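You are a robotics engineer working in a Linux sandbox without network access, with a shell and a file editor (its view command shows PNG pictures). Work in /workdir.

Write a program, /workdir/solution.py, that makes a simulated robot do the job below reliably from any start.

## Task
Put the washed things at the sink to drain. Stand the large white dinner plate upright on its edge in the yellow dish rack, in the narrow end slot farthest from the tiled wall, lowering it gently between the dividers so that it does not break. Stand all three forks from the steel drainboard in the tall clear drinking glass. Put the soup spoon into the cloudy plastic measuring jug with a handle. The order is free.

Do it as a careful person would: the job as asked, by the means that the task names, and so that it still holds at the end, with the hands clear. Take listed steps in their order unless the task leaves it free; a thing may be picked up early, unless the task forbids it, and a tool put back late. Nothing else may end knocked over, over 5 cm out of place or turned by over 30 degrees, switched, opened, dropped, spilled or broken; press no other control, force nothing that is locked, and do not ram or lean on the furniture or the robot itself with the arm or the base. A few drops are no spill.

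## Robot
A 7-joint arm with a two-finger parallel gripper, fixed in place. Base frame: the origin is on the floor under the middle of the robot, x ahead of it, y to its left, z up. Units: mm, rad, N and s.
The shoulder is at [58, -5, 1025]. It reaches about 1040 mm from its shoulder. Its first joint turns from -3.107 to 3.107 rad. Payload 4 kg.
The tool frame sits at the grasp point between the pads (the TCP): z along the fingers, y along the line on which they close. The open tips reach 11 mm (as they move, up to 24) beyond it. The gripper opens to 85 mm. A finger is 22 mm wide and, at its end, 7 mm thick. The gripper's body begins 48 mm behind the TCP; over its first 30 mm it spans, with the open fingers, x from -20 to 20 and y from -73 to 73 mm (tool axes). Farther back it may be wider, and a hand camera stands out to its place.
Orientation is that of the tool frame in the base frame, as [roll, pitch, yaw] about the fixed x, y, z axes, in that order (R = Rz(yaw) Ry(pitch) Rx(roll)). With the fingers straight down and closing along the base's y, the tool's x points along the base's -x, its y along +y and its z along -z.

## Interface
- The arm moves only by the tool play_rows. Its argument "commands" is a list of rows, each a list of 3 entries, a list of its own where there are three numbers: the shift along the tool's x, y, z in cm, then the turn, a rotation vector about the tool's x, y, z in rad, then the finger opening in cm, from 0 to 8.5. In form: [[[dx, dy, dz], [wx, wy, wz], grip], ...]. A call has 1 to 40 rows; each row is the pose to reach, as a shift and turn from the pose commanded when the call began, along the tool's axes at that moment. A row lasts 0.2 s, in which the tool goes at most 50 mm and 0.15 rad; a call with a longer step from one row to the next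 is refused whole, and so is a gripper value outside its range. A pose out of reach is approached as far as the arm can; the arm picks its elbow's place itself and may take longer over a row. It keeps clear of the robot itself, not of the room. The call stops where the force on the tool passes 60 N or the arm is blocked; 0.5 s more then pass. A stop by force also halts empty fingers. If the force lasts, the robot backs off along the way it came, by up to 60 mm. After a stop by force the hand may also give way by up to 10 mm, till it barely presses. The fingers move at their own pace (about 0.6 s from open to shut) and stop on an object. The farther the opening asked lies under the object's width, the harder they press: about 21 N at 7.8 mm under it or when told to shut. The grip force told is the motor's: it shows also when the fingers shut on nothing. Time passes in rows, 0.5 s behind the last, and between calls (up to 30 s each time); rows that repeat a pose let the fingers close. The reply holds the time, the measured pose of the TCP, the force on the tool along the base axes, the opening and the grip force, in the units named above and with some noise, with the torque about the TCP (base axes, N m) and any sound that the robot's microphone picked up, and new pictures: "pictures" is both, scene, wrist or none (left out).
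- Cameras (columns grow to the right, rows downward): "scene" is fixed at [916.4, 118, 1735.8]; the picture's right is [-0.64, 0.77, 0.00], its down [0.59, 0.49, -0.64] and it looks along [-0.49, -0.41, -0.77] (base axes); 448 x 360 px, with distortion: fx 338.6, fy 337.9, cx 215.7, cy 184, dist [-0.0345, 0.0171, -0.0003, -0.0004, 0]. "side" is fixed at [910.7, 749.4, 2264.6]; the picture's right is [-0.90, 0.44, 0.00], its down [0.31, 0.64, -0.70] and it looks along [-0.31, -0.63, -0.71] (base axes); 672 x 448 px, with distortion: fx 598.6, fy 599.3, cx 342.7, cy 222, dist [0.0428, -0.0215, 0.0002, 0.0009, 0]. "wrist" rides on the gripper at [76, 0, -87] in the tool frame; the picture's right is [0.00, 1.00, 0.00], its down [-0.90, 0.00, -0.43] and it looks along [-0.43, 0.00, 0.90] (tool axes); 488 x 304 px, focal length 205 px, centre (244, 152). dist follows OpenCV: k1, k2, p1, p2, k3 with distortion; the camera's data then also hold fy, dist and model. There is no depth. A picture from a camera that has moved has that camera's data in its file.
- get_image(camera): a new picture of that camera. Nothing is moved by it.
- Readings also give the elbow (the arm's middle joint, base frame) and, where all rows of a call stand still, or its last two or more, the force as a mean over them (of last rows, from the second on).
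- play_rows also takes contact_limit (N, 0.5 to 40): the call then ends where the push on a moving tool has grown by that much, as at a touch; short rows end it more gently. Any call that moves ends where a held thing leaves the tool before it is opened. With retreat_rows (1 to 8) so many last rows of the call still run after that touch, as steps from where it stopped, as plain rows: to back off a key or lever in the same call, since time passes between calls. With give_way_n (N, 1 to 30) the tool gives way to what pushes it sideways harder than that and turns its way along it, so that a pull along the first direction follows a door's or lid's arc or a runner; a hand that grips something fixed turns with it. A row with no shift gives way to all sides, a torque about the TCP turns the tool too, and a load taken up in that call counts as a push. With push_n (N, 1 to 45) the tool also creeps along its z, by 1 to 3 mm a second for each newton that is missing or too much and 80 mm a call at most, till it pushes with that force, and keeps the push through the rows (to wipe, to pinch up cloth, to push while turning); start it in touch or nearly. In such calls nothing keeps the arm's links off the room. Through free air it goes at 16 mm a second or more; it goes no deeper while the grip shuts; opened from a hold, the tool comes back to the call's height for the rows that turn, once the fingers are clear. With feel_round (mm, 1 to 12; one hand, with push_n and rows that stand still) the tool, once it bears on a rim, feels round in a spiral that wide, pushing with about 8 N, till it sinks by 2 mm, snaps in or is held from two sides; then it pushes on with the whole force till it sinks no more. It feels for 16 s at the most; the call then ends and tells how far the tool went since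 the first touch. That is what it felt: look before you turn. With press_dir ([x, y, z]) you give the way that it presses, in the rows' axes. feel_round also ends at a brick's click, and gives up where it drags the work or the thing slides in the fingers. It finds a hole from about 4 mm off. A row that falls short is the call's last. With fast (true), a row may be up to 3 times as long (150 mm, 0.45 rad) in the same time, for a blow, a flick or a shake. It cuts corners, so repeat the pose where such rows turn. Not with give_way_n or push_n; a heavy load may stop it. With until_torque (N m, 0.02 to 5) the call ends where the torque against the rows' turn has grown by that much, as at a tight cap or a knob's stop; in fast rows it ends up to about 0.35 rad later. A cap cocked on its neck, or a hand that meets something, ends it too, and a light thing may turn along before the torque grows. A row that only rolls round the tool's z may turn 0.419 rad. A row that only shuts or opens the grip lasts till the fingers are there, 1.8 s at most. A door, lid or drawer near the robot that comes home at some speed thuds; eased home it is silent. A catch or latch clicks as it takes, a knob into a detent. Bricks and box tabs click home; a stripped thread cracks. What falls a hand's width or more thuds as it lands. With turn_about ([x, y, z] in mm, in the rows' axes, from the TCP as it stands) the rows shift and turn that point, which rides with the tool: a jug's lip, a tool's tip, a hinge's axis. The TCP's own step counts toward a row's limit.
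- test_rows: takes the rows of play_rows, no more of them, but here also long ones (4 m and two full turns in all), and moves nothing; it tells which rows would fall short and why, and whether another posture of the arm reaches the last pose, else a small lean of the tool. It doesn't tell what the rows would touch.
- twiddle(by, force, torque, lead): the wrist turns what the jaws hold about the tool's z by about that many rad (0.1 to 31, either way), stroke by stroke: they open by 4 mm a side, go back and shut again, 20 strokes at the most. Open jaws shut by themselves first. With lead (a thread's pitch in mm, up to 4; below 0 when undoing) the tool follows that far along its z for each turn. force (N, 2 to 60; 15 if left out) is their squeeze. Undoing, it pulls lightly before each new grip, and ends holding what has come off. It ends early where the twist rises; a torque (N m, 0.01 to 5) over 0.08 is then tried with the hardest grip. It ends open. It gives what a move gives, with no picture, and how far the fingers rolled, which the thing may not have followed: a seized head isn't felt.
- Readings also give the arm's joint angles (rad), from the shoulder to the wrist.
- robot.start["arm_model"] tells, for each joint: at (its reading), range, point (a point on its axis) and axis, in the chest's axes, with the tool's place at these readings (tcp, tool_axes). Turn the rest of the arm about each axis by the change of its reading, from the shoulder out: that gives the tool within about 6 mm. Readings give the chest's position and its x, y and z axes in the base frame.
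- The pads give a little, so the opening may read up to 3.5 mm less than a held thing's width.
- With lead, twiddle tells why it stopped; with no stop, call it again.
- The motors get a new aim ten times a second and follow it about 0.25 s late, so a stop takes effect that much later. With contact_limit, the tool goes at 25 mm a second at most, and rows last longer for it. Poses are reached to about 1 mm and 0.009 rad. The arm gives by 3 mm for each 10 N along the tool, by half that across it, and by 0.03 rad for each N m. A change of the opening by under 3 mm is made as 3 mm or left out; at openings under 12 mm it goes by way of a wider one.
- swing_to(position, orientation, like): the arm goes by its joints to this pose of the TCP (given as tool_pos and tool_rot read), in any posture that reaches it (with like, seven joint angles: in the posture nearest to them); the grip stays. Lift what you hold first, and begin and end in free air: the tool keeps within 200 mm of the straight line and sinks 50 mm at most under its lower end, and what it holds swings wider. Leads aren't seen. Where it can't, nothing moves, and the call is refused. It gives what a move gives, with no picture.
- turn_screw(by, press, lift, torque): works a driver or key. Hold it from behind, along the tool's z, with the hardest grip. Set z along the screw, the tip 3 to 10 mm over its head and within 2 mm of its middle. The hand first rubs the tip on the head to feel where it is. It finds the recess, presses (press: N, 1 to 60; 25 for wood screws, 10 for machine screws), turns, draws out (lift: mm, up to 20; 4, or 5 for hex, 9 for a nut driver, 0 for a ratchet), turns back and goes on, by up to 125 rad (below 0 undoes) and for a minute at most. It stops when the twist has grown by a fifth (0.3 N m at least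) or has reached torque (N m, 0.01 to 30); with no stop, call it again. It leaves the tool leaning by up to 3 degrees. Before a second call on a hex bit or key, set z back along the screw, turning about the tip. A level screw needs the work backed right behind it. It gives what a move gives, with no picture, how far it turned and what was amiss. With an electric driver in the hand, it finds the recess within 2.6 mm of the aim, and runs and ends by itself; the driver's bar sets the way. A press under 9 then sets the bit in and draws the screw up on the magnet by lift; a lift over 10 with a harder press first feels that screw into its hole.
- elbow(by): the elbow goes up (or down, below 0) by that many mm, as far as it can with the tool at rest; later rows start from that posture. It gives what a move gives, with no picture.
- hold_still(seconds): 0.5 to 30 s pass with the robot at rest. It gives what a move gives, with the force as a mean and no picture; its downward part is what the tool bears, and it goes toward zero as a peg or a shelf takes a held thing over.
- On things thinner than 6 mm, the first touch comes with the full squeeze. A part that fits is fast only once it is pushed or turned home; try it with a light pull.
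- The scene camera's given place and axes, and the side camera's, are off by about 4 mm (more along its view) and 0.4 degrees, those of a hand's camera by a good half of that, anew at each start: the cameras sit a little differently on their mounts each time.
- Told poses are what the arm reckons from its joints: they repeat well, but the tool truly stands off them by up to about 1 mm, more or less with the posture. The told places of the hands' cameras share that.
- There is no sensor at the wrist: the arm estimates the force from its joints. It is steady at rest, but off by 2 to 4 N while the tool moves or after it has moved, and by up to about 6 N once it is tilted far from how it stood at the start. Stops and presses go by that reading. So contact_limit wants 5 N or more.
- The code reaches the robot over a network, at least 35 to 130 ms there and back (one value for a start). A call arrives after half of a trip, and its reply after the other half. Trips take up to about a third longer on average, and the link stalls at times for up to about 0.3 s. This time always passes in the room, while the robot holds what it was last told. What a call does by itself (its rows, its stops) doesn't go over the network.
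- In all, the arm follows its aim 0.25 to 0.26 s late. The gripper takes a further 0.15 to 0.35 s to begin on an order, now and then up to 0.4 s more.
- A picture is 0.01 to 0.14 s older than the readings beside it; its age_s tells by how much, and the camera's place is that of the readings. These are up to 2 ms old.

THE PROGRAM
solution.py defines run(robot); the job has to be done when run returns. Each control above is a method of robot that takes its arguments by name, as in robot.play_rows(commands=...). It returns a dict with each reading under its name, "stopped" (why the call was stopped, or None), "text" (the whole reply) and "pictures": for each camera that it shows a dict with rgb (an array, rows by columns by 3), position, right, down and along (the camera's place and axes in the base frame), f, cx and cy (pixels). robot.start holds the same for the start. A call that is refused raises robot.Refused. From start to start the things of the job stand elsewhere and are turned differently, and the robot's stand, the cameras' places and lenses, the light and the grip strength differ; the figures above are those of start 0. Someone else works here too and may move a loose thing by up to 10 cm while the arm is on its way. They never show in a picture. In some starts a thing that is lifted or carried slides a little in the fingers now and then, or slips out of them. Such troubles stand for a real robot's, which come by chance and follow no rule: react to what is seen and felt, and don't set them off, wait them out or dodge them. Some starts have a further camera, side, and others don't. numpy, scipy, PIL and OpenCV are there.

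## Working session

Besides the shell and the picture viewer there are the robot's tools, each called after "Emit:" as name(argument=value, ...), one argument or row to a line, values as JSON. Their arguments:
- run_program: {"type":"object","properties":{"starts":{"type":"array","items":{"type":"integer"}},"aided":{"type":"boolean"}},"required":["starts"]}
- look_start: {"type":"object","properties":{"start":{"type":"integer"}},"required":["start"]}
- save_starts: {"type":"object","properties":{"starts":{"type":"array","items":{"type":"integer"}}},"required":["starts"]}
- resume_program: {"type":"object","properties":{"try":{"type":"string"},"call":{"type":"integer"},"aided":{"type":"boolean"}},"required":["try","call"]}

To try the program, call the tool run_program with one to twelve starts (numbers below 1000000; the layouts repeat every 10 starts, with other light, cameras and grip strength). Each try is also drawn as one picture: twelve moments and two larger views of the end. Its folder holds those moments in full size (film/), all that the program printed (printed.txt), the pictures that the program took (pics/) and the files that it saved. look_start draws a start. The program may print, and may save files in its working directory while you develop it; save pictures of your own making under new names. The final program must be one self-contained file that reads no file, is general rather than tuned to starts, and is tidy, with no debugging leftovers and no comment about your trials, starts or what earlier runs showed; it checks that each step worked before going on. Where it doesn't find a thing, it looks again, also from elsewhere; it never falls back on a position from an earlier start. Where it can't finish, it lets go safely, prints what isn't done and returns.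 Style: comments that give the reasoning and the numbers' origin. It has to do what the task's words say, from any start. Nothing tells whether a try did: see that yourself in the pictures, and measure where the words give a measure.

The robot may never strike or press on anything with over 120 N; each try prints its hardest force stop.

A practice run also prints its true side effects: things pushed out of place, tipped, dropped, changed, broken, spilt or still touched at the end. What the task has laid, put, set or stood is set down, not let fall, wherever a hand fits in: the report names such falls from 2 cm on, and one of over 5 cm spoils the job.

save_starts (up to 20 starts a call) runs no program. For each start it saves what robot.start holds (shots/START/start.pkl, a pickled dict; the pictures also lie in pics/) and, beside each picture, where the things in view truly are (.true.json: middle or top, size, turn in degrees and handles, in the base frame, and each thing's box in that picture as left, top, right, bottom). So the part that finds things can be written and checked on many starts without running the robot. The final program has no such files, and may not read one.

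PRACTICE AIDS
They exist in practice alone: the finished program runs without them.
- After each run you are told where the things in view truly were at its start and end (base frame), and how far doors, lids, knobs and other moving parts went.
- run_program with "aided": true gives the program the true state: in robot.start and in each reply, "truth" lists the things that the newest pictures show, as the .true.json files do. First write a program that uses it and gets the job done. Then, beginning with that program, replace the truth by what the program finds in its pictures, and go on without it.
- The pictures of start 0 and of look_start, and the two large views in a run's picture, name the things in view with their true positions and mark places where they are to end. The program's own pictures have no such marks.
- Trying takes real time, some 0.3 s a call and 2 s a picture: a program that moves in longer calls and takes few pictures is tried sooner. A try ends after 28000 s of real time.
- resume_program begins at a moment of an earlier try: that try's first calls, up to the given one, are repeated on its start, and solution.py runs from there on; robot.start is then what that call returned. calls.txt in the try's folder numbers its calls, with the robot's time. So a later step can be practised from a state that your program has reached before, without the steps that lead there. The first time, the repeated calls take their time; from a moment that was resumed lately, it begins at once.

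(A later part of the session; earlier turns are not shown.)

```bash
cd /workdir && cat src/70_ways.py
```

```text
# --------------------------------------------------------------------------
# Grips and ways
# --------------------------------------------------------------------------

HOVER = 200         # the TCP's height between swings and descents: the pads clear the glass
PLATE_OPENING = 22  # 8 mm to spare on either side of the rim

Grip = namedtuple("Grip", "tool opening cost")      # tool: in the frame of a lying piece


def lowest_corner(tool, opening):
    """The height of the pads' lowest corner."""
    corners = [(x, side * (opening / 2 + 7), finger_tip(opening)) for x in (-11, 11) for side in (-1, 1)]
    return place(tool, corners)[:, 2].min()


def grip_on(kind, x, lean, side=1, roll=0, cost=0.0):
    """A grip across a lying piece at x, with the pads' lowest corners on the board.

    The fingers point toward the head by lean, are turned about the piece by roll (both in
    degrees) and are open by 7 mm a side. The camera is over the head for side 1 and over
    the handle for side -1."""
    half, top = profile(kind, x)
    lean, opening = math.radians(lean), 2 * half + 14
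    turn = axes(X * math.sin(lean) - Z * math.cos(lean), side * X)
    tips = np.array([x + 8 * math.sin(lean), 0, 11 * abs(math.sin(lean))])
    spine = pose((top - 1) * Z)
    tool = (spine @ pose(turn=turns(X, math.radians(roll))) @ inverse(spine)
            @ pose(tips - finger_tip(opening) * turn[:, 2], turn))
    return Grip(shifted(tool, -lowest_corner(tool, opening) * Z), opening, cost)


def stowing_grips(kind):
    """Grips 160 mm from the tip, which can then reach the floor of the glass. The hand
    leans far enough for its camera to show the head, and so how the piece sits.

    The pads may dip into the jug, so the spoon is better held nearer its middle: its weight
    then has 0.6 of the lever, and the hand leans less, which spares reach at the jug."""
    grips = [(-60, 42, 0), (-60, 49, 0.3), (-60, 35, 0.4), (-60, 28, 1.2)]
    if kind.vessel is JUG:
        grips = [(-28, 35, 0), (-28, 28, 0), (-28, 42, 0.5)] + [(x, lean, cost + 4) for x, lean, cost in grips]
    return [grip_on(kind, x, lean, cost=cost) for x, lean, cost in grips]


def shifting_grips(kind):
    """Grips for laying a piece down elsewhere; best upright and near its middle.

    Rolled, the hand keeps off what stands beside the piece. The pads hold up to 18 degrees
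    of that, but only where the piece arches so high that the upper one still covers it."""
    grips = []
    for x, lean, side, roll in itertools.product((-80, -62, -45, -28, -3, 12), range(-45, 46, 9), (1, -1),
                                                 (0, 8, -8, 15, -15)):
        half, top = profile(kind, x)
        if not roll or (2 * half + 14) * math.sin(math.radians(abs(roll))) < top - 4:
            grips.append(grip_on(kind, x, lean, side, roll, abs(x) / 60 + abs(lean) / 40 + abs(roll) / 5))
    return grips


def on_edge(piece):
    """Which side of a lying piece is raised, 1 or -1; 0 if it lies flat."""
    return round(1.5 * piece.where[2, 1])


def presses(piece):
    """The shut fingers with a level edge of their tips on a piece's back, to drag it.

    It keeps its heading best when pressed over its centre of mass, near x = 0. One that
    stands on edge is pressed on its raised side and tips over best at the handle; there
    the tips' edge has to run across it, or it would slide past."""
    corners = np.array([(x, y, finger_tip(0)) for x in (-11, 11) for y in (-7, 7)])
    grips, raised = [], on_edge(piece)
    for x, heading, lean, spin in itertools.product((-85, -50, 0, 50), np.radians(np.arange(0, 360, 30)),
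                                                    np.radians((12, 28, 42)), range(4)):
        if not raised or abs(level(heading) @ piece.where[:3, 0]) > 0.7:
            turn = axes(level(heading) * math.sin(lean) - Z * math.cos(lean), level(heading + spin * math.pi / 2))
            tips = corners @ turn.T
            edge = tips[np.argsort(tips[:, 2])[:2]].mean(0)
            half, top = profile(piece.kind, x)
            back, = place(piece.where, [(x, raised * half, top)])
            grips.append(Grip(inverse(piece.where) @ pose(back - edge, turn), 0, lean + abs(x + 65 * abs(raised)) / 40))
    return grips


def descents(tool, shoulder, hover):
    """Ways from the height hover to a tool pose near the board, of eight poses each; the last 25 mm are upright.

    They run straight down or along the fingers. For places at the end of the arm's reach
    they slant from its side, or begin with the hand leaning toward it."""
    low = shifted(tool, 25 * Z)
    homes = turns(Z, (-0.7, 0, 0.7)) @ unit((shoulder - tool[:3, 3]) * (1, 1, 0))
    tops = [shifted(low, out * (hover - low[2, 3]) / out[2]) for out in (Z, -tool[:3, 2], *(Z + 0.7 * homes))]
    tops += [pose(tops[0][:3, 3], turns(np.cross(Z, home), lean) @ tool[:3, :3])
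             for home, lean in zip(homes[[0, 1, 1, 2]], (0.6, 0.35, 0.65, 0.6))]
    return np.array([[top, *between(top, low, 6), tool] for top in tops])


def insertion(kind, centre, heading, lift):
    """Poses of a piece from over its vessel's mouth down to lift above its floor.

    The tip keeps to the near side and the handle leans away from the hand, toward
    heading. So each piece comes to rest on the far rim, clear of the next one's way."""
    vessel, far = kind.vessel, level(heading)
    tip = np.array([kind.stations[-1, 0], 0, kind.stations[-1, 2] - 1])
    # The way into the glass begins above the handles that stand out of it.
    top, near, tilt = (225, 12, 8) if vessel is GLASS else (185, 16, 16)
    poses = []
    for height, share in ((top, 0.3), (vessel.height + 12, 0.4), (vessel.height / 2, 0.8),
                          (vessel.floor + lift, 1)):
        angle = math.radians(share * tilt)
        turn = axes(Z * math.sin(angle) - far * math.cos(angle), -Z)
        poses.append(pose(centre - share * near * far + height * Z - turn @ tip, turn))
    return np.array(poses)


def over_board(points, margin=0):
    """Whether points keep within the board's two open sides, those of the rack and the floor."""
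    x, y = points[..., 0], points[..., 1]
    return (x > BOARD_X[0] + margin) & (y > BOARD_Y[0] + margin)


def sight(tools, spots, height, loaded):
    """How well the hand camera at each tool pose shows a thing of this height at each spot, 0 to 1."""
    cameras = tools @ CAMERA
    eyes, good = cameras[:, None, :3, 3], 1.0
    for z in (0, height):
        own = place(inverse(cameras), spots + z * Z)
        aside, down = np.moveaxis(own[..., :2] / np.maximum(own[..., 2:], 1e-3), -1, 0)
        # The picture spans 1.19 by 0.74 each way, less the thing's width. The fingers fill
        # its lower middle, and a held piece its middle column.
        good = good * ((abs(aside) < 1.0) & (down > -0.58) & (down < np.interp(abs(aside), (0.6, 0.9), (-0.05, 0.3)))
                       & (abs(aside) >= 0.27 * loaded))
    off = eyes - (spots + height / 2 * Z)
    good = good * np.interp(np.linalg.norm(off, axis=-1), (320, 600), (1, 0))
    if height:
        # The glass shows best from 20 to 40 degrees off upright, with the bare board behind it.
        slope = np.hypot(off[..., 0], off[..., 1]) / off[..., 2]
        good = good * np.interp(slope, (0.1, 0.4, 0.85, 1.4), (0.3, 1, 1, 0.2))
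        behind = spots + (spots - eyes) * height / (eyes[..., 2:] - height)
        good = good * np.where(over_board(behind, 30) & over_board(spots + off * RACK_TOP / eyes[..., 2:] * X), 1, 0.45)
    return good


def plate_grip(azimuth, pitch):
    """The tool on the plate's rim, in the plate's frame. It points inward and down by
    pitch, and the TCP lies 11 mm within the edge, half way through the 5 mm thick rim."""
    out = level(azimuth)
    return pose((PLATE_RADIUS - 11) * out - 8.4 * Z,
                axes(-out * math.cos(pitch) - Z * math.sin(pitch), np.cross(out, Z)))


def hanging(heading, pitch, x, y, load):
    """The tool over x, y with its load 25 mm above the rack. Its x axis stays level,
    so that the plate's weight never twists it between the pads."""
    ahead = level(heading)
    turn = axes(ahead * math.cos(pitch) - Z * math.sin(pitch), np.cross(Z, ahead))
    return pose((x, y, RACK_TOP + 25 - (load[:, :3] @ turn[2] - load[:, 3]).min()), turn)
```

```bash
cd /workdir && cat src/00_head.py src/20_plan.py src/30_arm.py
```

```text
"""Put the washed things at the sink to drain.

The forks go into the glass and the spoon into the jug, heads down; then the
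plate is stood in the rack's end slot. The plate comes last because, once
upright, it would be in the arm's way to the glass. A piece that cannot be
gripped as its vessel needs is first laid down elsewhere, and one that cannot
be gripped at all is dragged into the open.

Everything is reckoned in the rack's frame, in mm: the origin lies on the
counter under the rack's middle, x runs along the counter toward the
drainboard, y toward the tiled wall and z up. The rack, the things and their
seat in the fingers are found in pictures. Only sizes are given: those of the
things, the hand and the fittings round the rack, all measured in pictures.
"""
import copy
import itertools
import math
from collections import namedtuple

import cv2
import numpy as np
from scipy import ndimage, optimize
from scipy.spatial.transform import Rotation as Rot

X, Y, Z = np.eye(3)


class Trouble(Exception):
    """A step has not worked; the text says why."""


# --------------------------------------------------------------------------
# Geometry
# --------------------------------------------------------------------------

def unit(v):
    v = np.asarray(v, float)
    return v / np.linalg.norm(v, axis=-1, keepdims=True)


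def level(angle):
    """The horizontal unit vector with this heading."""
    angle = np.asarray(angle, float)
    return np.stack([np.cos(angle), np.sin(angle), 0 * angle], -1)


def turns(axis, angle):
    """Rotation matrices about one unit axis, one for each angle."""
    k = np.cross(np.eye(3), axis)
    angle = np.asarray(angle, float)[..., None, None]
    return np.eye(3) + np.sin(angle) * k + (1 - np.cos(angle)) * (k @ k)


def pose(origin=(0, 0, 0), turn=np.eye(3)):
    """4 x 4 poses from origins and rotation matrices (either may be a stack)."""
    origin, turn = np.asarray(origin, float), np.asarray(turn, float)
    out = np.zeros(np.broadcast_shapes(origin.shape[:-1], turn.shape[:-2]) + (4, 4))
    out[..., :3, :3], out[..., :3, 3], out[..., 3, 3] = turn, origin, 1
    return out


def axes(z, x):
    """The rotation with this z axis and with its x axis as near to x as can be."""
    z = unit(z)
    y = unit(np.cross(z, x))
    return np.stack([np.cross(y, z), y, np.broadcast_to(z, y.shape)], -1)


def place(where, points):
    """Points given in a pose's own frame, in the outer frame."""
    return np.asarray(points, float) @ np.swapaxes(where[..., :3, :3], -1, -2) + where[..., None, :3, 3]


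def carried(where, balls):
    """A thing's spheres (x, y, z, radius) in the frame in which where is given."""
    return np.column_stack([place(where, balls[:, :3]), balls[:, 3]])


def shifted(where, shift):
    return pose(shift) @ where


def between(first, last, count):
    """Poses on the straight way from first to last, without the first."""
    share = np.arange(1, count + 1)[:, None] / count
    turn = Rot.from_matrix(first[:3, :3].T @ last[:3, :3]).as_rotvec()
    return pose(first[:3, 3] + share * (last[:3, 3] - first[:3, 3]),
                first[:3, :3] @ Rot.from_rotvec(share * turn).as_matrix())


def apart(first, last):
    """Distance and angle between two poses."""
    return (np.linalg.norm(last[:3, 3] - first[:3, 3]),
            Rot.from_matrix(first[:3, :3].T @ last[:3, :3]).magnitude())


inverse = np.linalg.inv


# --------------------------------------------------------------------------
# Kinematics and obstacles
# --------------------------------------------------------------------------

class Chain:
    """The arm's kinematics from the told arm model, for many postures at once."""

    def __init__(self, start, from_base):
        model = start["arm_model"]
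        chest = from_base @ pose(start["chest position"], np.transpose(start["chest axes"]))
        self.low, self.high = np.array(model["range"]).T
        self.points = place(chest, model["point"] + [model["tcp"]])
        self.axes = unit(model["axis"] @ chest[:3, :3].T)
        tool = Rot.from_matrix(chest[:3, :3] @ np.transpose(model["tool_axes"])).as_matrix()
        # From here on the model is that of the arm with all joints at zero, straight up.
        self.points, links = self.links(-np.array(model["at"]))
        self.axes = np.einsum("jab,jb->ja", links, self.axes)
        self.tool = links[6] @ tool

    def links(self, q):
        """The joints' points (and the TCP), and how each link is turned."""
        turn, links = np.eye(3), []
        points = [np.broadcast_to(self.points[0], q.shape[:-1] + (3,))]
        for j in range(q.shape[-1]):
            turn = turn @ turns(self.axes[j], q[..., j])
            links.append(turn)
            points.append(points[-1] + turn @ (self.points[j + 1] - self.points[j]))
        return np.stack(points, -2), np.stack(links, -3)

    def pose(self, q):
        points, links = self.links(q)
        return pose(points[..., 7, :], links[..., 6, :, :] @ self.tool)

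    def solve(self, tool, swivel, branch):
        """Postures for tool poses, with the third joint at swivel and the sixth of
        the sign branch. Also how far each stays from the joints' ends (below 0: none)."""
        turn = tool[..., :3, :3] @ self.tool.T
        wrist = tool[..., :3, 3] + turn @ (self.points[5] - self.points[7])
        ahead = np.cross(self.axes[1], self.axes[0])
        reach = (wrist - self.points[1]) @ axes(self.axes[0], ahead)
        upper, fore = (np.linalg.norm(self.points[j + 2] - self.points[j]) for j in (1, 3))
        # A first guess as if the joints' axes met; Newton's steps take up their offsets.
        q = np.zeros(np.broadcast_shapes(reach.shape[:-1], np.shape(swivel), np.shape(branch)) + (5,))
        q[..., 2] = swivel
        q[..., 3] = np.arccos(np.clip(((reach ** 2).sum(-1) - upper ** 2 - fore ** 2) / (2 * upper * fore),
                                      -0.95, 0.98))
        out, up = fore * np.sin(q[..., 3]), upper + fore * np.cos(q[..., 3])
        out, aside = out * np.cos(q[..., 2]), -out * np.sin(q[..., 2])
        q[..., 1] = np.arccos(np.clip(reach[..., 2] / np.hypot(up, out), -1, 1)) - np.arctan2(out, up)
        q[..., 0] = (np.arctan2(reach[..., 1], reach[..., 0])
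                     - np.arctan2(aside, up * np.sin(q[..., 1]) + out * np.cos(q[..., 1])))
        for _ in range(4):
            points, links = self.links(q)
            rates = np.stack([np.cross(links[..., j, :, :] @ self.axes[j], points[..., 5, :] - points[..., j, :])
                              for j in (0, 1, 3)], -2)
            step = np.linalg.solve(rates @ np.swapaxes(rates, -1, -2) + 10 * np.eye(3),
                                   rates @ (wrist - points[..., 5, :])[..., None])
            q[..., [0, 1, 3]] += np.clip(step[..., 0], -0.3, 0.3)
        # The three wrist joints are the z-y-z Euler angles of the turn that remains.
        points, links = self.links(q)
        basis = axes(self.axes[4], np.cross(self.axes[5], self.axes[4]))
        m = basis.T @ np.swapaxes(links[..., 3, :, :], -1, -2) @ turn @ basis
        hand = [np.arctan2(branch * m[..., 1, 2], branch * m[..., 0, 2]),
                branch * np.arccos(np.clip(m[..., 2, 2], -1, 1)),
                np.sign(self.axes[6] @ self.axes[4]) * np.arctan2(branch * m[..., 2, 1], -branch * m[..., 2, 0])]
        q = np.concatenate([q[..., :4], np.stack(hand, -1)], -1)
        spare = np.minimum(q - self.low, self.high - q).min(-1)
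        return q, np.where(np.linalg.norm(points[..., 5, :] - wrist, axis=-1) < 1.5, spare, -1.0)


# An obstacle is a function that gives points' distances from it.

def box(x, y, z):
    low, high = np.array([x, y, z], float).T

    def distance(points):
        out = np.abs(points - (low + high) / 2) - (high - low) / 2
        return np.linalg.norm(np.maximum(out, 0), axis=-1) + np.minimum(out.max(-1), 0)
    return distance


def rod(first, last, radius):
    first, span = np.asarray(first, float), np.subtract(last, first)

    def distance(points):
        off = points - first
        share = np.clip((off * span).sum(-1) / (span * span).sum(-1), 0, 1)
        return np.linalg.norm(off - share[..., None] * span, axis=-1) - radius
    return distance


def drum(where, radius, low, high, bore=-np.inf):
    """A cylinder about a pose's z axis, hollow within the radius bore."""
    def distance(points):
        own = (points - where[:3, 3]) @ where[:3, :3]
        out = np.hypot(own[..., 0], own[..., 1])
        out = np.maximum(out - radius, bore - out)
        over = np.maximum(own[..., 2] - high, low - own[..., 2])
        return np.hypot(np.maximum(out, 0), np.maximum(over, 0)) + np.minimum(np.maximum(out, over), 0)
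    return distance


def hoops(points):
    """The obstacle that the rack's dividers make, each taken as a solid slab."""
    y = points[..., 1]
    nearest = np.clip(np.round((y - HOOP_Y[0]) / HOOP_PITCH), 0, len(HOOP_Y) - 1) * HOOP_PITCH + HOOP_Y[0]
    own = np.stack([np.abs(points[..., 0]), y - nearest, points[..., 2]], -1)
    return box(HOOP_X, (-HOOP_THICK / 2, HOOP_THICK / 2), (0, HOOP_TOP))(own)


def moved(distance, where):
    """An obstacle that is given in the frame of a pose."""
    return lambda points: distance((points - where[:3, 3]) @ where[:3, :3])


def fittings(rack=np.eye(4)):
    """The rack at this pose, and what stands fixed round it."""
    inner = RACK_HALF - RACK_WALL
    whole, high = (-RACK_HALF, RACK_HALF), (0, RACK_TOP)
    sides = (-RACK_HALF, -inner), (inner, RACK_HALF)
    walls = [box(whole, side, high) for side in sides] + [box(side, whole, high) for side in sides]
    bar = [(660, 290, 525), (660, 282, 350), (660, -393, 118), (1200, -393, 118)]
    spray = [(0, 0, 1000), (-6, -40, 790), (-147, 187, 517), (-140, 180, 330)]
    return {
        "counter": [box((-1500, BOARD_X[1]), (BOARD_Y[0] - 5, 400), (-850, 0))],
        "wall": [box((-1500, 1500), (BOARD_Y[1], 900), (-850, 2000))],
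        "dishwasher": [box((BOARD_X[1], 1400), (-330, 400), (-850, 580))]
        + [rod(a, b, 14) for a, b in zip(bar, bar[1:])],
        "tap": [rod(a, b, 45) for a, b in zip(spray, spray[1:])] + [box((-450, -90), (130, 400), (0, 330))],
        "rack": [moved(part, rack) for part in walls + [hoops]],
    }


def travel(first, last):
    """The cost of a swing between two postures."""
    return 0.5 * np.linalg.norm(last - first, axis=-1)


class Planner:
    """Finds postures and ways that keep the arm, the hand and its load off the obstacles."""

    # Elbow up or swung up to 90 degrees aside, each with both ways to bend the wrist.
    SWIVEL, BRANCH = (grid.ravel() for grid in np.meshgrid(np.linspace(-1.6, 1.6, 9), (1, -1)))

    LEAN_BACK = -0.22       # swings are refused where the second joint leans back by 0.3 rad

    # Loose things may be moved unseen, so swings keep above the tallest of them.
    LOOSE = staticmethod(box((-RACK_HALF, BOARD_X[1]), BOARD_Y, (0, GLASS.height - 10)))

    def __init__(self, chain):
        self.chain = chain
        self.obstacles = fittings()
        self.random = np.random.default_rng(0)

    def room(self, points, radii, skip=()):
        """The least distance of each set of spheres from the obstacles."""
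        least = np.full(points.shape[:-2], np.inf)
        for name, parts in self.obstacles.items():
            if name not in skip:
                for distance in parts:
                    least = np.minimum(least, (distance(points) - radii).min(-1))
        return least

    def hand_room(self, tool, balls, skip=()):
        return self.room(place(tool, balls[:, :3]), balls[:, 3], skip)

    def headroom(self, tool, balls):
        return (self.LOOSE(place(tool, balls[:, :3])) - balls[:, 3]).min(-1)

    def swing_room(self, tool, balls):
        return np.minimum(self.hand_room(tool, balls), self.headroom(tool, balls))

    def arm_room(self, q, balls):
        """The room that the arm's links have, and that the hand has from them."""
        points, links = self.chain.links(q)
        base, shoulder, elbow, wrist = (points[..., j, None, :] for j in (0, 1, 3, 5))
        share = np.linspace(0, 1, 6)[:, None]
        spots = np.concatenate([shoulder + share[2:] * (elbow - shoulder), elbow + share[1:] * (wrist - elbow)], -2)
        # The links are 45 mm in radius and the joints 55; the arm sets its elbow up
        # to 30 mm off the place asked for.
        radii = np.array([65, 70, 78, 85, 72, 64, 58, 54, 55])
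        hand = place(pose(points[..., 7, :], links[..., 6, :, :] @ self.chain.tool), balls[:, :3])
        own = np.minimum(rod(base - 200 * Z, shoulder, 65)(hand), rod(shoulder, elbow, 65)(hand))
        return np.minimum(self.room(spots, radii), (own - balls[:, 3]).min(-1))

    def postures(self, tools, balls):
        """Postures in which the arm can follow ways of the tool by rows.

        tools holds some ways of equally many poses each. Returns, for each posture
        found, the way's number, the joint angles along it and a cost for awkwardness."""
        q, spare = self.chain.solve(tools[:, None], self.SWIVEL[:, None], self.BRANCH[:, None])
        spare = spare.min(-1)
        bend = np.abs(q[..., 5]).min(-1)
        # A straight wrist or elbow makes joints race, and so does a jump between two poses.
        fine = ((spare > 0.06) & (bend > 0.25) & (q[..., 3].min(-1) > 0.35) & (q[..., 1].min(-1) > self.LEAN_BACK)
                & (np.abs(np.diff(q, axis=2)).max((2, 3), initial=0) < 0.7))
        way, q, spare, bend = np.nonzero(fine)[0], q[fine], spare[fine], bend[fine]
        room = self.arm_room(q, balls).min(-1)
        cost = (0.6 * np.abs(q[:, 0, 2]) + 6 * np.maximum(0.3 - spare, 0) + 3 * np.maximum(0.6 - bend, 0)
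                + np.maximum(40 - room, 0) / 20)
        return way[room > 10], q[room > 10], cost[room > 10]

    def sieve(self, tools, opening, skip=()):
        """The numbers of those ways near the board that the arm can follow, with room for all
        of the hand but its pads. It spares most of them a closer check."""
        balls = hand_balls(opening)
        free = np.nonzero(self.hand_room(tools, balls[PAD_BALLS:], skip).min(1) > 4)[0]
        return np.unique(free[self.postures(tools[free], balls)[0]])

    def route(self, first, last, balls, allowed):
        """Postures to swing through from first to last: straight if that is free, else by way of
        one or two postures drawn at random. allowed tells where the tool may be in between."""
        def room(q):
            """From the obstacles, and over the loose things: a lack of the one is no excuse for the other."""
            tool = self.chain.pose(q)
            least = [np.minimum(self.hand_room(tool, balls), self.arm_room(q, balls)), self.headroom(tool, balls)]
            at_end = np.minimum(np.abs(q - first).max(1), np.abs(q - last).max(1)) < 0.2
            return np.where(at_end | allowed(tool), least, -np.inf)

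        ends = room(np.array([first, last]))

        def free(a, b):
            q = np.linspace(a, b, 2 + int(np.abs(b - a).max() / 0.03))
            # 25 mm of room is wanted, but an end may be tighter, and so may the way near it.
            wanted = np.minimum(25, np.minimum(ends[:, :1] - 2 + 40 * np.abs(q - first).max(1),
                                               ends[:, 1:] - 2 + 40 * np.abs(q - last).max(1)))
            return all((room(q[part]) >= wanted[:, part]).all() for part in (slice(2, None, 5), slice(None)))

        if free(first, last):
            return [last]
        for spread in (0.25, 0.5, 0.9):
            via = (first + self.random.uniform(0, 1, (500, 1)) * (last - first)
                   + spread * self.random.normal(size=(500, 7)) * (0.6, 0.6, 0.6, 0.8, 1, 1, 1))
            via = np.clip(via, self.chain.low + 0.1, self.chain.high - 0.1)
            via = via[(room(via) > 30).all(0) & (via[:, 1] > self.LEAN_BACK) & (via[:, 3] > 0.3)]
            via = via[np.argsort(np.linalg.norm(via - first, axis=1) + np.linalg.norm(via - last, axis=1))][:50]
            heads, tails = [], []
            for q in via:
                head, tail = free(first, q), free(q, last)
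                if head and tail:
                    return [q, last]
                heads += [q] * head
                tails += [q] * tail
            for a, b in itertools.product(heads[:8], tails[:8]):
                if free(a, b):
                    return [a, b, last]
        return None


# --------------------------------------------------------------------------
# Moving the robot
# --------------------------------------------------------------------------

class Arm:
    """The robot's controls and readings in the rack's frame."""

    def __init__(self, robot, rack):
        self.robot = robot
        self.reply = robot.hold_still(seconds=0.5)
        self.opening = min(85, self.gap)
        self.mount = np.zeros(3)            # how far the hand camera sits off its told place
        self.load = np.zeros((0, 4))        # spheres that cover what is held, in the tool's frame
        self.to_base = rack
        self.planner = Planner(Chain(robot.start, inverse(rack)))
        self.aim = self.tool

    def reframe(self, rack):
        """Go over to a better known frame of the rack."""
        self.aim = inverse(rack) @ self.to_base @ self.aim
        self.to_base = rack
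        self.planner.chain = Chain(self.robot.start, inverse(rack))

    @property
    def tool(self):
        turn = Rot.from_euler("xyz", self.reply["tool_rot"]).as_matrix()
        return inverse(self.to_base) @ pose(self.reply["tool_pos"], turn)

    @property
    def joints(self):
        return np.array(self.reply["joint angles"])

    @property
    def gap(self):
        return self.reply["finger_gap"]

    @property
    def force(self):
        return self.reply.get("mean force", self.reply["contact_force"]) @ self.to_base[:3, :3]

    @property
    def balls(self):
        return np.vstack([hand_balls(self.gap), self.load])

    def play(self, poses, **options):
        """One row for each pose. Returns whether the tool has come to the last one."""
        for k in range(0, len(poses), 40):
            steps = inverse(self.aim) @ poses[k:k + 40]
            rows = [[(step[:3, 3] / 10).tolist(), Rot.from_matrix(step[:3, :3]).as_rotvec().tolist(),
                     float(self.opening) / 10] for step in steps]
            self.reply = self.robot.play_rows(commands=rows, **options)
            self.aim = poses[k + len(rows) - 1]
            off, askew = apart(self.aim, self.tool)
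            if self.reply["stopped"] or "out of reach" in self.reply["text"] or off > 12 or askew > 0.1:
                self.aim = self.tool
                return False
        return True

    def line(self, *goals, step=20, rest=1, **options):
        """Go straight through the goals by so many mm a row (and 0.005 rad for each mm)."""
        poses = [self.aim[None]]
        for goal in goals:
            far, angle = apart(poses[-1][-1], goal)
            poses.append(between(poses[-1][-1], goal, max(1, math.ceil(max(far, angle / 0.005) / step))))
        return self.play(np.concatenate(poses[1:] + [goals[-1][None]] * rest), **options)

    def grip(self, opening):
        self.opening = min(opening, 85)
        self.play(self.aim[None])

    def swing(self, q, allowed):
        """Go to a posture by the joints, round the obstacles. Returns whether that worked."""
        chain = self.planner.chain
        route = self.planner.route(self.joints, q, self.balls, allowed)
        for goal in route or ():
            # Short swings keep the arm's own way close to the one that was checked.
            count = 1 + int(np.abs(goal - self.joints).max() / 0.9)
            for posture in np.linspace(self.joints, goal, count + 1)[1:]:
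                tool = chain.pose(posture)
                base = self.to_base @ tool
                try:
                    self.reply = self.robot.swing_to(
                        position=base[:3, 3].tolist(), like=posture.tolist(),
                        orientation=Rot.from_matrix(base[:3, :3]).as_euler("xyz").tolist())
                except self.robot.Refused:
                    return False
                if self.reply["stopped"] or apart(tool, self.tool)[0] > 12:
                    self.aim = self.tool
                    return False
                self.aim = tool
        return route is not None

    def reach(self, ways, costs, allowed, onward):
        """Swing to the beginning of the handiest of these ways of the tool, with an eye
        to the posture that comes after. Returns the way's number, or None."""
        free = np.nonzero(self.planner.swing_room(ways[:, 0], self.balls) > 15)[0]
        way, q, cost = self.planner.postures(ways[free], self.balls)
        cost = cost + np.broadcast_to(costs, len(ways))[free[way]] + travel(self.joints, q[:, 0])
        if onward is not None:
            cost = cost + travel(q[:, -1], onward)
        for k in np.argsort(cost)[:6]:
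            if self.swing(q[k, 0], allowed):
                return free[way[k]]
        return None

    def view(self, picture, gap):
        return View(picture, gap, self.mount).within(self.to_base)

    def look(self):
        return self.view(self.robot.get_image(camera="wrist")["pictures"]["wrist"], self.gap)
```

```bash
cd /workdir && sed -n 1,350p src/80_job.py
```

```text
# --------------------------------------------------------------------------
# The job
# --------------------------------------------------------------------------

# A way to get at a piece; onward is the posture that is to follow it.
Pick = namedtuple("Pick", "piece grip way onward cost")


class Job:
    """What is known of the scene, and the steps of the work.

    Wherever there is a choice, the options are ranked by cost; one unit is about as bad as
    a swing of 2 rad. A step that fails raises Trouble, and is begun again after a new look."""

    def __init__(self, robot):
        self.arm = Arm(robot, first_rack(robot))
        self.planner = self.arm.planner
        self.random = np.random.default_rng(1)
        self.rack, self.plate = np.eye(4), None     # their poses
        self.vessels = {}       # the pose of each
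        self.astray = set()     # the vessels that a picture has failed to show at their poses
        self.pieces = []        # the cutlery that lies on the board; empty: it has to be surveyed
        self.stowed = {GLASS: 0, JUG: 0}
        self.leaning = {}       # the heading toward which the handles lean in each vessel
        self.held = None        # the thing in the fingers, placed in the tool's frame
        self.taken = None       # the same as it sat when the fingers closed on it
        self.board = 0.0        # the height at which the pads last felt the board
        self.way = None         # the poses of the tool that were last planned
        self.back = []          # the poses through which the hand gets back into free air
        self.eyes = []          # the places from which it has looked
        self.failures = 0       # troubles and drags since the last success

    # ---- knowing where things are

    def mark(self, filled=False):
        """Enter the loose things among the planner's obstacles; filled: as if both vessels held something."""
        obstacles = self.planner.obstacles = fittings(self.rack)
        for vessel, where in self.vessels.items():
            obstacles[vessel.name] = [drum(where, vessel.mouth + 4, 0, vessel.height, vessel.foot)]
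            if vessel is JUG:
                handle = place(where, JUG_HANDLE)
                obstacles[vessel.name] += [rod(a, b, 12) for a, b in zip(handle, handle[1:])]
            if filled or self.stowed[vessel]:
                obstacles["handles in " + vessel.name] = [
                    drum(where, vessel.mouth + 25, vessel.height, vessel.height + 50)]
        for piece in self.pieces:
            ends = place(piece.where, [(-88, 0, 2), (20, 0, 5), (48, 0, 0), (80, 0, 0)])
            obstacles[id(piece)] = [rod(*ends[:2], 10), rod(*ends[2:], piece.kind.stations[:, 1].max())]
        if self.plate is not None:
            obstacles["plate"] = [drum(self.plate, PLATE_RADIUS, -PLATE_DEPTH, 0)]

    def look(self):
        """Take a picture, with an eye to the vessels. In full view they score 0.24 and more,
        and the place that one has been moved from mostly under 0.15."""
        view = self.arm.look()
        for vessel in itertools.starmap(Thing, self.vessels.items()):
            plain = self.unveiled([view], vessel.kind is GLASS)
            if shown(*plain, vessel) > 0.6 and refit_vessel(plain, vessel)[1] < 0.17:
                self.astray.add(vessel.kind)
        return view

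    def peer(self, spots, height=0, wanted=(1,), onward=None):
        """Go where the camera best shows things of this height at the spots, each as much
        as it is wanted, and take a picture. A place just looked from is a poor choice."""
        count, spots = 700, np.reshape(spots, (-1, 3))
        aims = spots[self.random.choice(len(spots), count, p=wanted / np.sum(wanted))] + height / 2 * Z
        heading, spin, far, up, aside = self.random.uniform(
            (0, 0, 50, 290, -0.6), (2 * math.pi, 2 * math.pi, 260, 440, 0.6), (count, 5)).T
        eyes = aims * (1, 1, 0) + far[:, None] * level(heading) + up[:, None] * Z
        # The aim goes into the upper part of the picture, which the fingers leave free.
        gaze = pose(CAMERA[:3, 3], turns(X, aside) @ axes((-0.2, 0, 0.98), X))
        tools = pose(eyes, axes(aims - eyes, level(spin))) @ inverse(gaze)
        gain = sight(tools, spots, height, bool(self.held)) @ wanted
        costs = 8 * (1 - gain / gain.max())
        for eye in self.eyes[-4:]:
            costs += np.maximum(150 - np.linalg.norm(eyes - eye, axis=1), 0) / 40
        if not self.carry(tools[gain > 0, None], costs[gain > 0], onward):
            raise Trouble("the arm finds no place to look from")
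        view = self.look()
        self.eyes.append(view.eye)
        return view

    def unveiled(self, views, jug=True):
        """The views without what the jug and the held thing cover."""
        balls = carried(self.vessels[JUG], vessel_balls(JUG)) if jug and JUG in self.vessels else np.zeros((0, 4))
        return [view.without(balls, carried(view.tool, self.arm.load)) for view in views]

    def look_at_rack(self):
        """Find the rack and the plate that lies on it, to 2 mm.

        The first look also sets the hand camera's mount and the frame of reckoning."""
        arm, views = self.arm, []
        arm.grip(85)
        spots = place(self.rack, grid((-120, 230), (-200, 130), 40, RACK_TOP).reshape(-1, 3))
        for _ in range(3):
            views += [self.peer(spots, 0, np.ones(len(spots))) for _ in range(2)]
            if self.plate is None:
                arm.mount = arm.mount + find_mount(views)
                views = [arm.view(view.picture, view.gap) for view in views]
            (rack, rack_seen), (plate, plate_seen) = refit_rack(views, self.rack), find_plate(views)
            if rack_seen > 0.25 and plate_seen > 0.5:
                if self.plate is None:
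                    arm.reframe(arm.to_base @ rack)
                    self.plate = inverse(rack) @ plate.where
                else:
                    self.rack, self.plate = rack, plate.where
                return self.mark()
        raise Trouble("the plate is not to be seen lying on the rack")

    def locate(self, vessel, guess, onward=None):
        """Make sure of a vessel's place: fresh pictures have to bear out a guess.

        The glass mostly scores 0.4 and more. Chance gives up to 0.33 in one picture and less
        in several, so each further look lowers the bar."""
        views = []
        for looks in range(1, 7):
            views += self.unveiled([self.peer(guess[:3, 3], vessel.height, onward=onward)], vessel is GLASS)
            found, score = refit_vessel(views, Thing(vessel, guess))
            if score > 0.38 - 0.02 * looks:
                self.vessels[vessel] = found.where
                self.astray.discard(vessel)
                return self.mark()
            guess = find_vessel(views, vessel)[0].where
        raise Trouble(f"the {vessel.name} is not to be seen")

    def missing(self, vessel):
        """How many of a vessel's pieces are neither in it nor seen lying."""
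        return WANTED[vessel] - self.stowed[vessel] - sum(piece.kind.vessel is vessel for piece in self.pieces)

    def survey(self):
        """Find all that is on the drainboard. Eight pictures show each part of it about three
        times; while a piece is missing, more are taken."""
        self.arm.grip(85)
        spots = grid((BOARD_X[0] + 40, BOARD_X[1] - 30), (BOARD_Y[0] + 20, BOARD_Y[1] - 40), 35).reshape(-1, 3)
        views, wanted = [], np.ones(len(spots))
        for count in (8, 4, 4):
            for height in (GLASS.height, 0) * (count // 2):
                views.append(self.peer(spots, height, wanted))
                wanted *= 1 - 0.35 * sum(sight(views[-1].tool[None], spots, z, False)[0] for z in (0, GLASS.height))
            self.locate(JUG, find_vessel(views, JUG)[0].where)
            plain = self.unveiled(views)
            self.pieces = find_pieces(plain)
            # The strong edges of cutlery could pass for the glass's faint ones.
            plain = [view.without(*map(covering, self.pieces)) for view in plain]
            self.locate(GLASS, find_vessel(plain, GLASS)[0].where)
            if all(self.missing(vessel) <= 0 for vessel in WANTED):
                break

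    # ---- moving and holding

    def hazard(self, thing, tools):
        """How badly a piece held like this would come down if it slipped out at these poses of the
        tool: 0 well within the bare board, 1 by its edge or on the wrong vessel, 2 off the board."""
        if thing is None:
            return np.zeros(len(tools))
        middles = (tools @ thing.where)[:, :3, 3]
        wrong = self.vessels[GLASS if thing.kind.vessel is JUG else JUG]
        bare = over_board(middles, 60) & (np.linalg.norm(middles[:, :2] - wrong[:2, 3], axis=1) > 70)
        return np.where(over_board(middles, 15), 1 - bare, 2)

    def carry(self, ways, costs, onward=None):
        """Swing to the beginning of the handiest way, which is then self.way, at the least
        hazard to what is held. Returns whether that worked."""
        self.back, costs = [], costs + self.hazard(self.held, ways[:, 0]) ** 3
        for hazard in range(3 if self.held else 1):
            number = self.arm.reach(ways, costs, lambda tools: self.hazard(self.held, tools) <= hazard, onward)
            self.check_grip()
            if number is not None:
                self.way = ways[number]
                return True
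        return False

    def descend(self, ways, costs=0.0, onward=None):
        """Go down the handiest of these ways, to 25 mm over its end at the board."""
        if not len(ways) or not self.carry(ways, costs, onward):
            raise Trouble("the arm finds no way down to the board")
        self.look()
        if self.astray:
            vessel = self.astray.pop()
            self.locate(vessel, self.vessels[vessel])
            raise Trouble(f"the {vessel.name} was not where it had been")
        self.back = self.way[[6, 0]]
        self.move(self.way[6], contact_limit=8)

    def move(self, *goals, **options):
        """A straight move that has to arrive."""
        arrived = self.arm.line(*goals, **options)
        self.check_grip()
        if not arrived:
            raise Trouble(f"a move ended early ({self.arm.reply['stopped'] or 'out of reach'})")

    def hold(self, thing):
        """Note what is in the fingers, so that ways are planned with it."""
        self.held = thing
        self.arm.load = np.zeros((0, 4)) if thing is None else carried(
            thing.where, plate_balls() if thing.kind is PLATE else cutlery_balls(thing.kind))

    def check_grip(self):
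        """Nothing here is thinner than 2.4 mm, so shut fingers have lost their load."""
        if self.held and self.arm.gap < 1:
            name = self.held.kind.name
            self.hold(None)
            raise Trouble(f"the {name} has slipped out of the fingers")

    def check_seat(self):
        """See how the held thing sits in the fingers (it scores 0.4 and more). Returns how far it has slid."""
        self.check_grip()
        seen, score = refit_held(self.look(), self.held)
        if score < 0.28:
            raise Trouble(f"the {self.held.kind.name} does not sit in the fingers as it should")
        before = self.arm.load
        self.hold(seen)
        return np.linalg.norm(self.arm.load - before, axis=1).max()

    def feel_board(self, tool):
        """Lower the pads until they touch the board, then ease off by a millimetre."""
        arm = self.arm
        self.move(shifted(tool, (self.board + 6) * Z), contact_limit=8)
        if arm.line(shifted(tool, (self.board - 6) * Z), step=1, contact_limit=5):
            raise Trouble("the fingers do not find the board")
        height = arm.tool[2, 3] - tool[2, 3]
        if height > self.board + 4:
            raise Trouble("the fingers have landed on something")
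        self.board = height
        self.move(shifted(tool, (height + 1) * Z))

    # ---- planning for cutlery

    def free_descents(self, piece, grip, shift=(0, 0, 0), hover=HOVER):
        """The ways down to a grip on a piece (or beside it by shift) that are free for the
        hand and, if the fingers are to close on it, for the piece on the way up."""
        planner, skip, balls = self.planner, (id(piece),), hand_balls(grip.opening)
        ways = descents(shifted(piece.where @ grip.tool, shift), planner.chain.points[1], hover)
        ways = ways[planner.hand_room(ways, balls[PAD_BALLS:], skip).min(1) > 4]
        ways = ways[planner.swing_room(ways[:, 0], balls) > 16]
        free = planner.hand_room(ways, balls[:PAD_BALLS], skip + ("counter",)).min(1) > 2
        if grip.opening:
            load = carried(inverse(grip.tool), cutlery_balls(piece.kind))
            room = planner.hand_room(ways, load, skip + ("counter",))
            free &= room.min(1) > np.minimum(4, room[:, -1] - 1)
        return ways[free]

    def descent_cost(self, piece, grip, way):
        """The cost of a way down to a piece for not being plainly upright, and for the hazard of a lift along it."""
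        slant = np.linalg.norm(way[0, :2, 3] - way[6, :2, 3]) / 300 + apart(way[0], way[6])[1]
        return slant + bool(grip.opening) * (self.hazard(Thing(piece.kind, inverse(grip.tool)), way) ** 3).mean()

    def picks(self, piece, grips, pull=None):
        """Picks of a piece that the arm can follow, with the best of these grips that have any.
        With pull, their ways go on by that shift and from there up again."""
        tools = piece.where @ np.array([grip.tool for grip in grips])[:, None]
        if pull is not None:
            tools = pose(np.outer((0, 0.5, 1), pull)) @ tools
        numbers = self.planner.sieve(tools, min(grip.opening for grip in grips), (id(piece),))
        grips = sorted((grips[k] for k in numbers), key=lambda grip: grip.cost)
        for first in range(0, len(grips), 8):
            options = [(grip, way) for grip in grips[first:first + 8] for way in self.free_descents(piece, grip)]
            if pull is not None:
                options = [(grip, np.concatenate([way, [shifted(way[-1], pull / 2)], up[::-1]]))
                           for grip, way in options for up in self.free_descents(piece, grip, pull)]
            if options:
                number, q, cost = self.planner.postures(np.array([way for _, way in options]), hand_balls(30))
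                cost += 0.5 * travel(self.arm.joints, q[:, 0])
                extra = [grip.cost + self.descent_cost(piece, grip, way) for grip, way in options]
                if len(number):
                    return [Pick(piece, *options[k], q[n, 0], cost[n] + extra[k]) for n, k in enumerate(number)]
        return []

    def insertions(self, thing):
        """Ways of the tool that put a held piece into its vessel, and their costs.
        Each ends with the hand's way back."""
        vessel, balls = thing.kind.vessel, hand_balls(30)
        centre, inside = self.vessels[vessel][:3, 3], min(self.stowed[vessel], 2)
        skip = ("handles in " + vessel.name,)
        ways, costs = [], []
        for turn in np.radians(np.arange(-60, 61, 15) if inside else np.arange(0, 360, 15)):
            heading = turn + self.leaning.get(vessel, 0)
            # A later piece comes to stand on the heads of those before it.
            for lift in 2 + 3 * inside + np.arange(0, 13, 4):
                way = insertion(thing.kind, centre, heading, lift) @ inverse(thing.where)
                way = np.concatenate([way, [shifted(way[-1], 70 * Z - 50 * level(heading))]])
                if (self.planner.hand_room(way, balls, skip).min() > 1
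                        and self.planner.hand_room(way, balls, skip + (vessel.name,)).min() > 12):
                    ways.append(way)
                    costs.append(lift / 8 + 3 * abs(turn) * bool(inside))
                    break
        return np.reshape(ways, (-1, 5, 4, 4)), np.array(costs)

    def onward(self, thing):
        """The postures from which a held piece can go into its vessel, and their costs."""
        ways, costs = self.insertions(thing)
        number, q, cost = self.planner.postures(ways, hand_balls(30))
        return q[:, 0], cost + costs[number]

    def stowing_picks(self, pieces):
        """The picks from which these pieces can go straight into their vessels, without leaving the board."""
        found = []
        for kind in CUTLERY:
            alike = [piece for piece in pieces if piece.kind is kind]
            for grip in stowing_grips(kind) if alike else ():
                held = Thing(kind, inverse(grip.tool))
                q, cost = self.onward(held)
                for pick in (pick for piece in alike if len(q) for pick in self.picks(piece, [grip])):
                    if self.hazard(held, pick.way).max() < 2:
                        costs = cost + travel(pick.onward, q)
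                        found.append(pick._replace(onward=q[np.argmin(costs)], cost=pick.cost + costs.min()))
        return found

    def dragging_picks(self, piece):
        """The ways to drag a piece, at best to where it can be taken from, else toward the arm."""
        planner, found, kind, grips = self.planner, [], piece.kind, presses(piece)
        planner.obstacles.pop(id(piece))
        for turn, far in itertools.product(np.radians(np.arange(0, 360, 30)), (40, 80, 130)):
            pull = far * turns(Z, turn) @ unit(piece.where[:3, 0] * (1, 1, 0))
            path = pose(np.linspace(0, 1, 9)[:, None] * pull) @ piece.where
            room = planner.hand_room(path, cutlery_balls(kind), ("counter",))
            if room.min() > min(3, room[0] - 1) and over_board(place(path[-1], [100 * X, -100 * X]), 10).all():
                if picks := self.picks(piece, grips, pull):
                    after = self.picks(Thing(kind, path[-1]), shifting_grips(kind))
                    ease = min((pick.cost for pick in after), default=12)
                    ease += np.linalg.norm(path[-1, :3, 3] - planner.chain.points[1]) / 60 - min(room[-1], 30) / 15
                    found += [pick._replace(onward=None, cost=pick.cost + ease) for pick in picks]
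        self.mark()
        return found

    def urgent(self):
        """The pieces that can be taken now, but no more once handles stand out of both vessels."""
        self.mark(filled=True)
        barred = [piece for piece in self.pieces if not self.picks(piece, shifting_grips(piece.kind))]
        self.mark()
        return [piece for piece in barred if self.picks(piece, shifting_grips(piece.kind))]

    def choose(self, picks):
        """The cheapest pick. After troubles chance has a say, so that one that fails is not just repeated."""
        return min(picks, key=lambda pick: pick.cost + min(self.failures, 3) * self.random.random())

    # ---- handling cutlery

    def check_place(self, piece, leeway):
        """A lying piece as seen from close by. In full view it scores about 0.65, and under 0.4
        if it is amiss; the bar sinks as the hand and the jug hide more of it."""
        view, = self.unveiled([self.arm.look()])
        share = shown(view, piece)
        if share < 0.2:
            return piece
        seen, score = fit([view], piece, (2, 1, 0, 0, 0, 0.01), 13)
        if score < 0.5 * share / (share + 0.25) or apart(seen.where, piece.where)[0] > leeway:
            raise Trouble(f"the {piece.kind.name} is no longer where it was")
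        return seen
```

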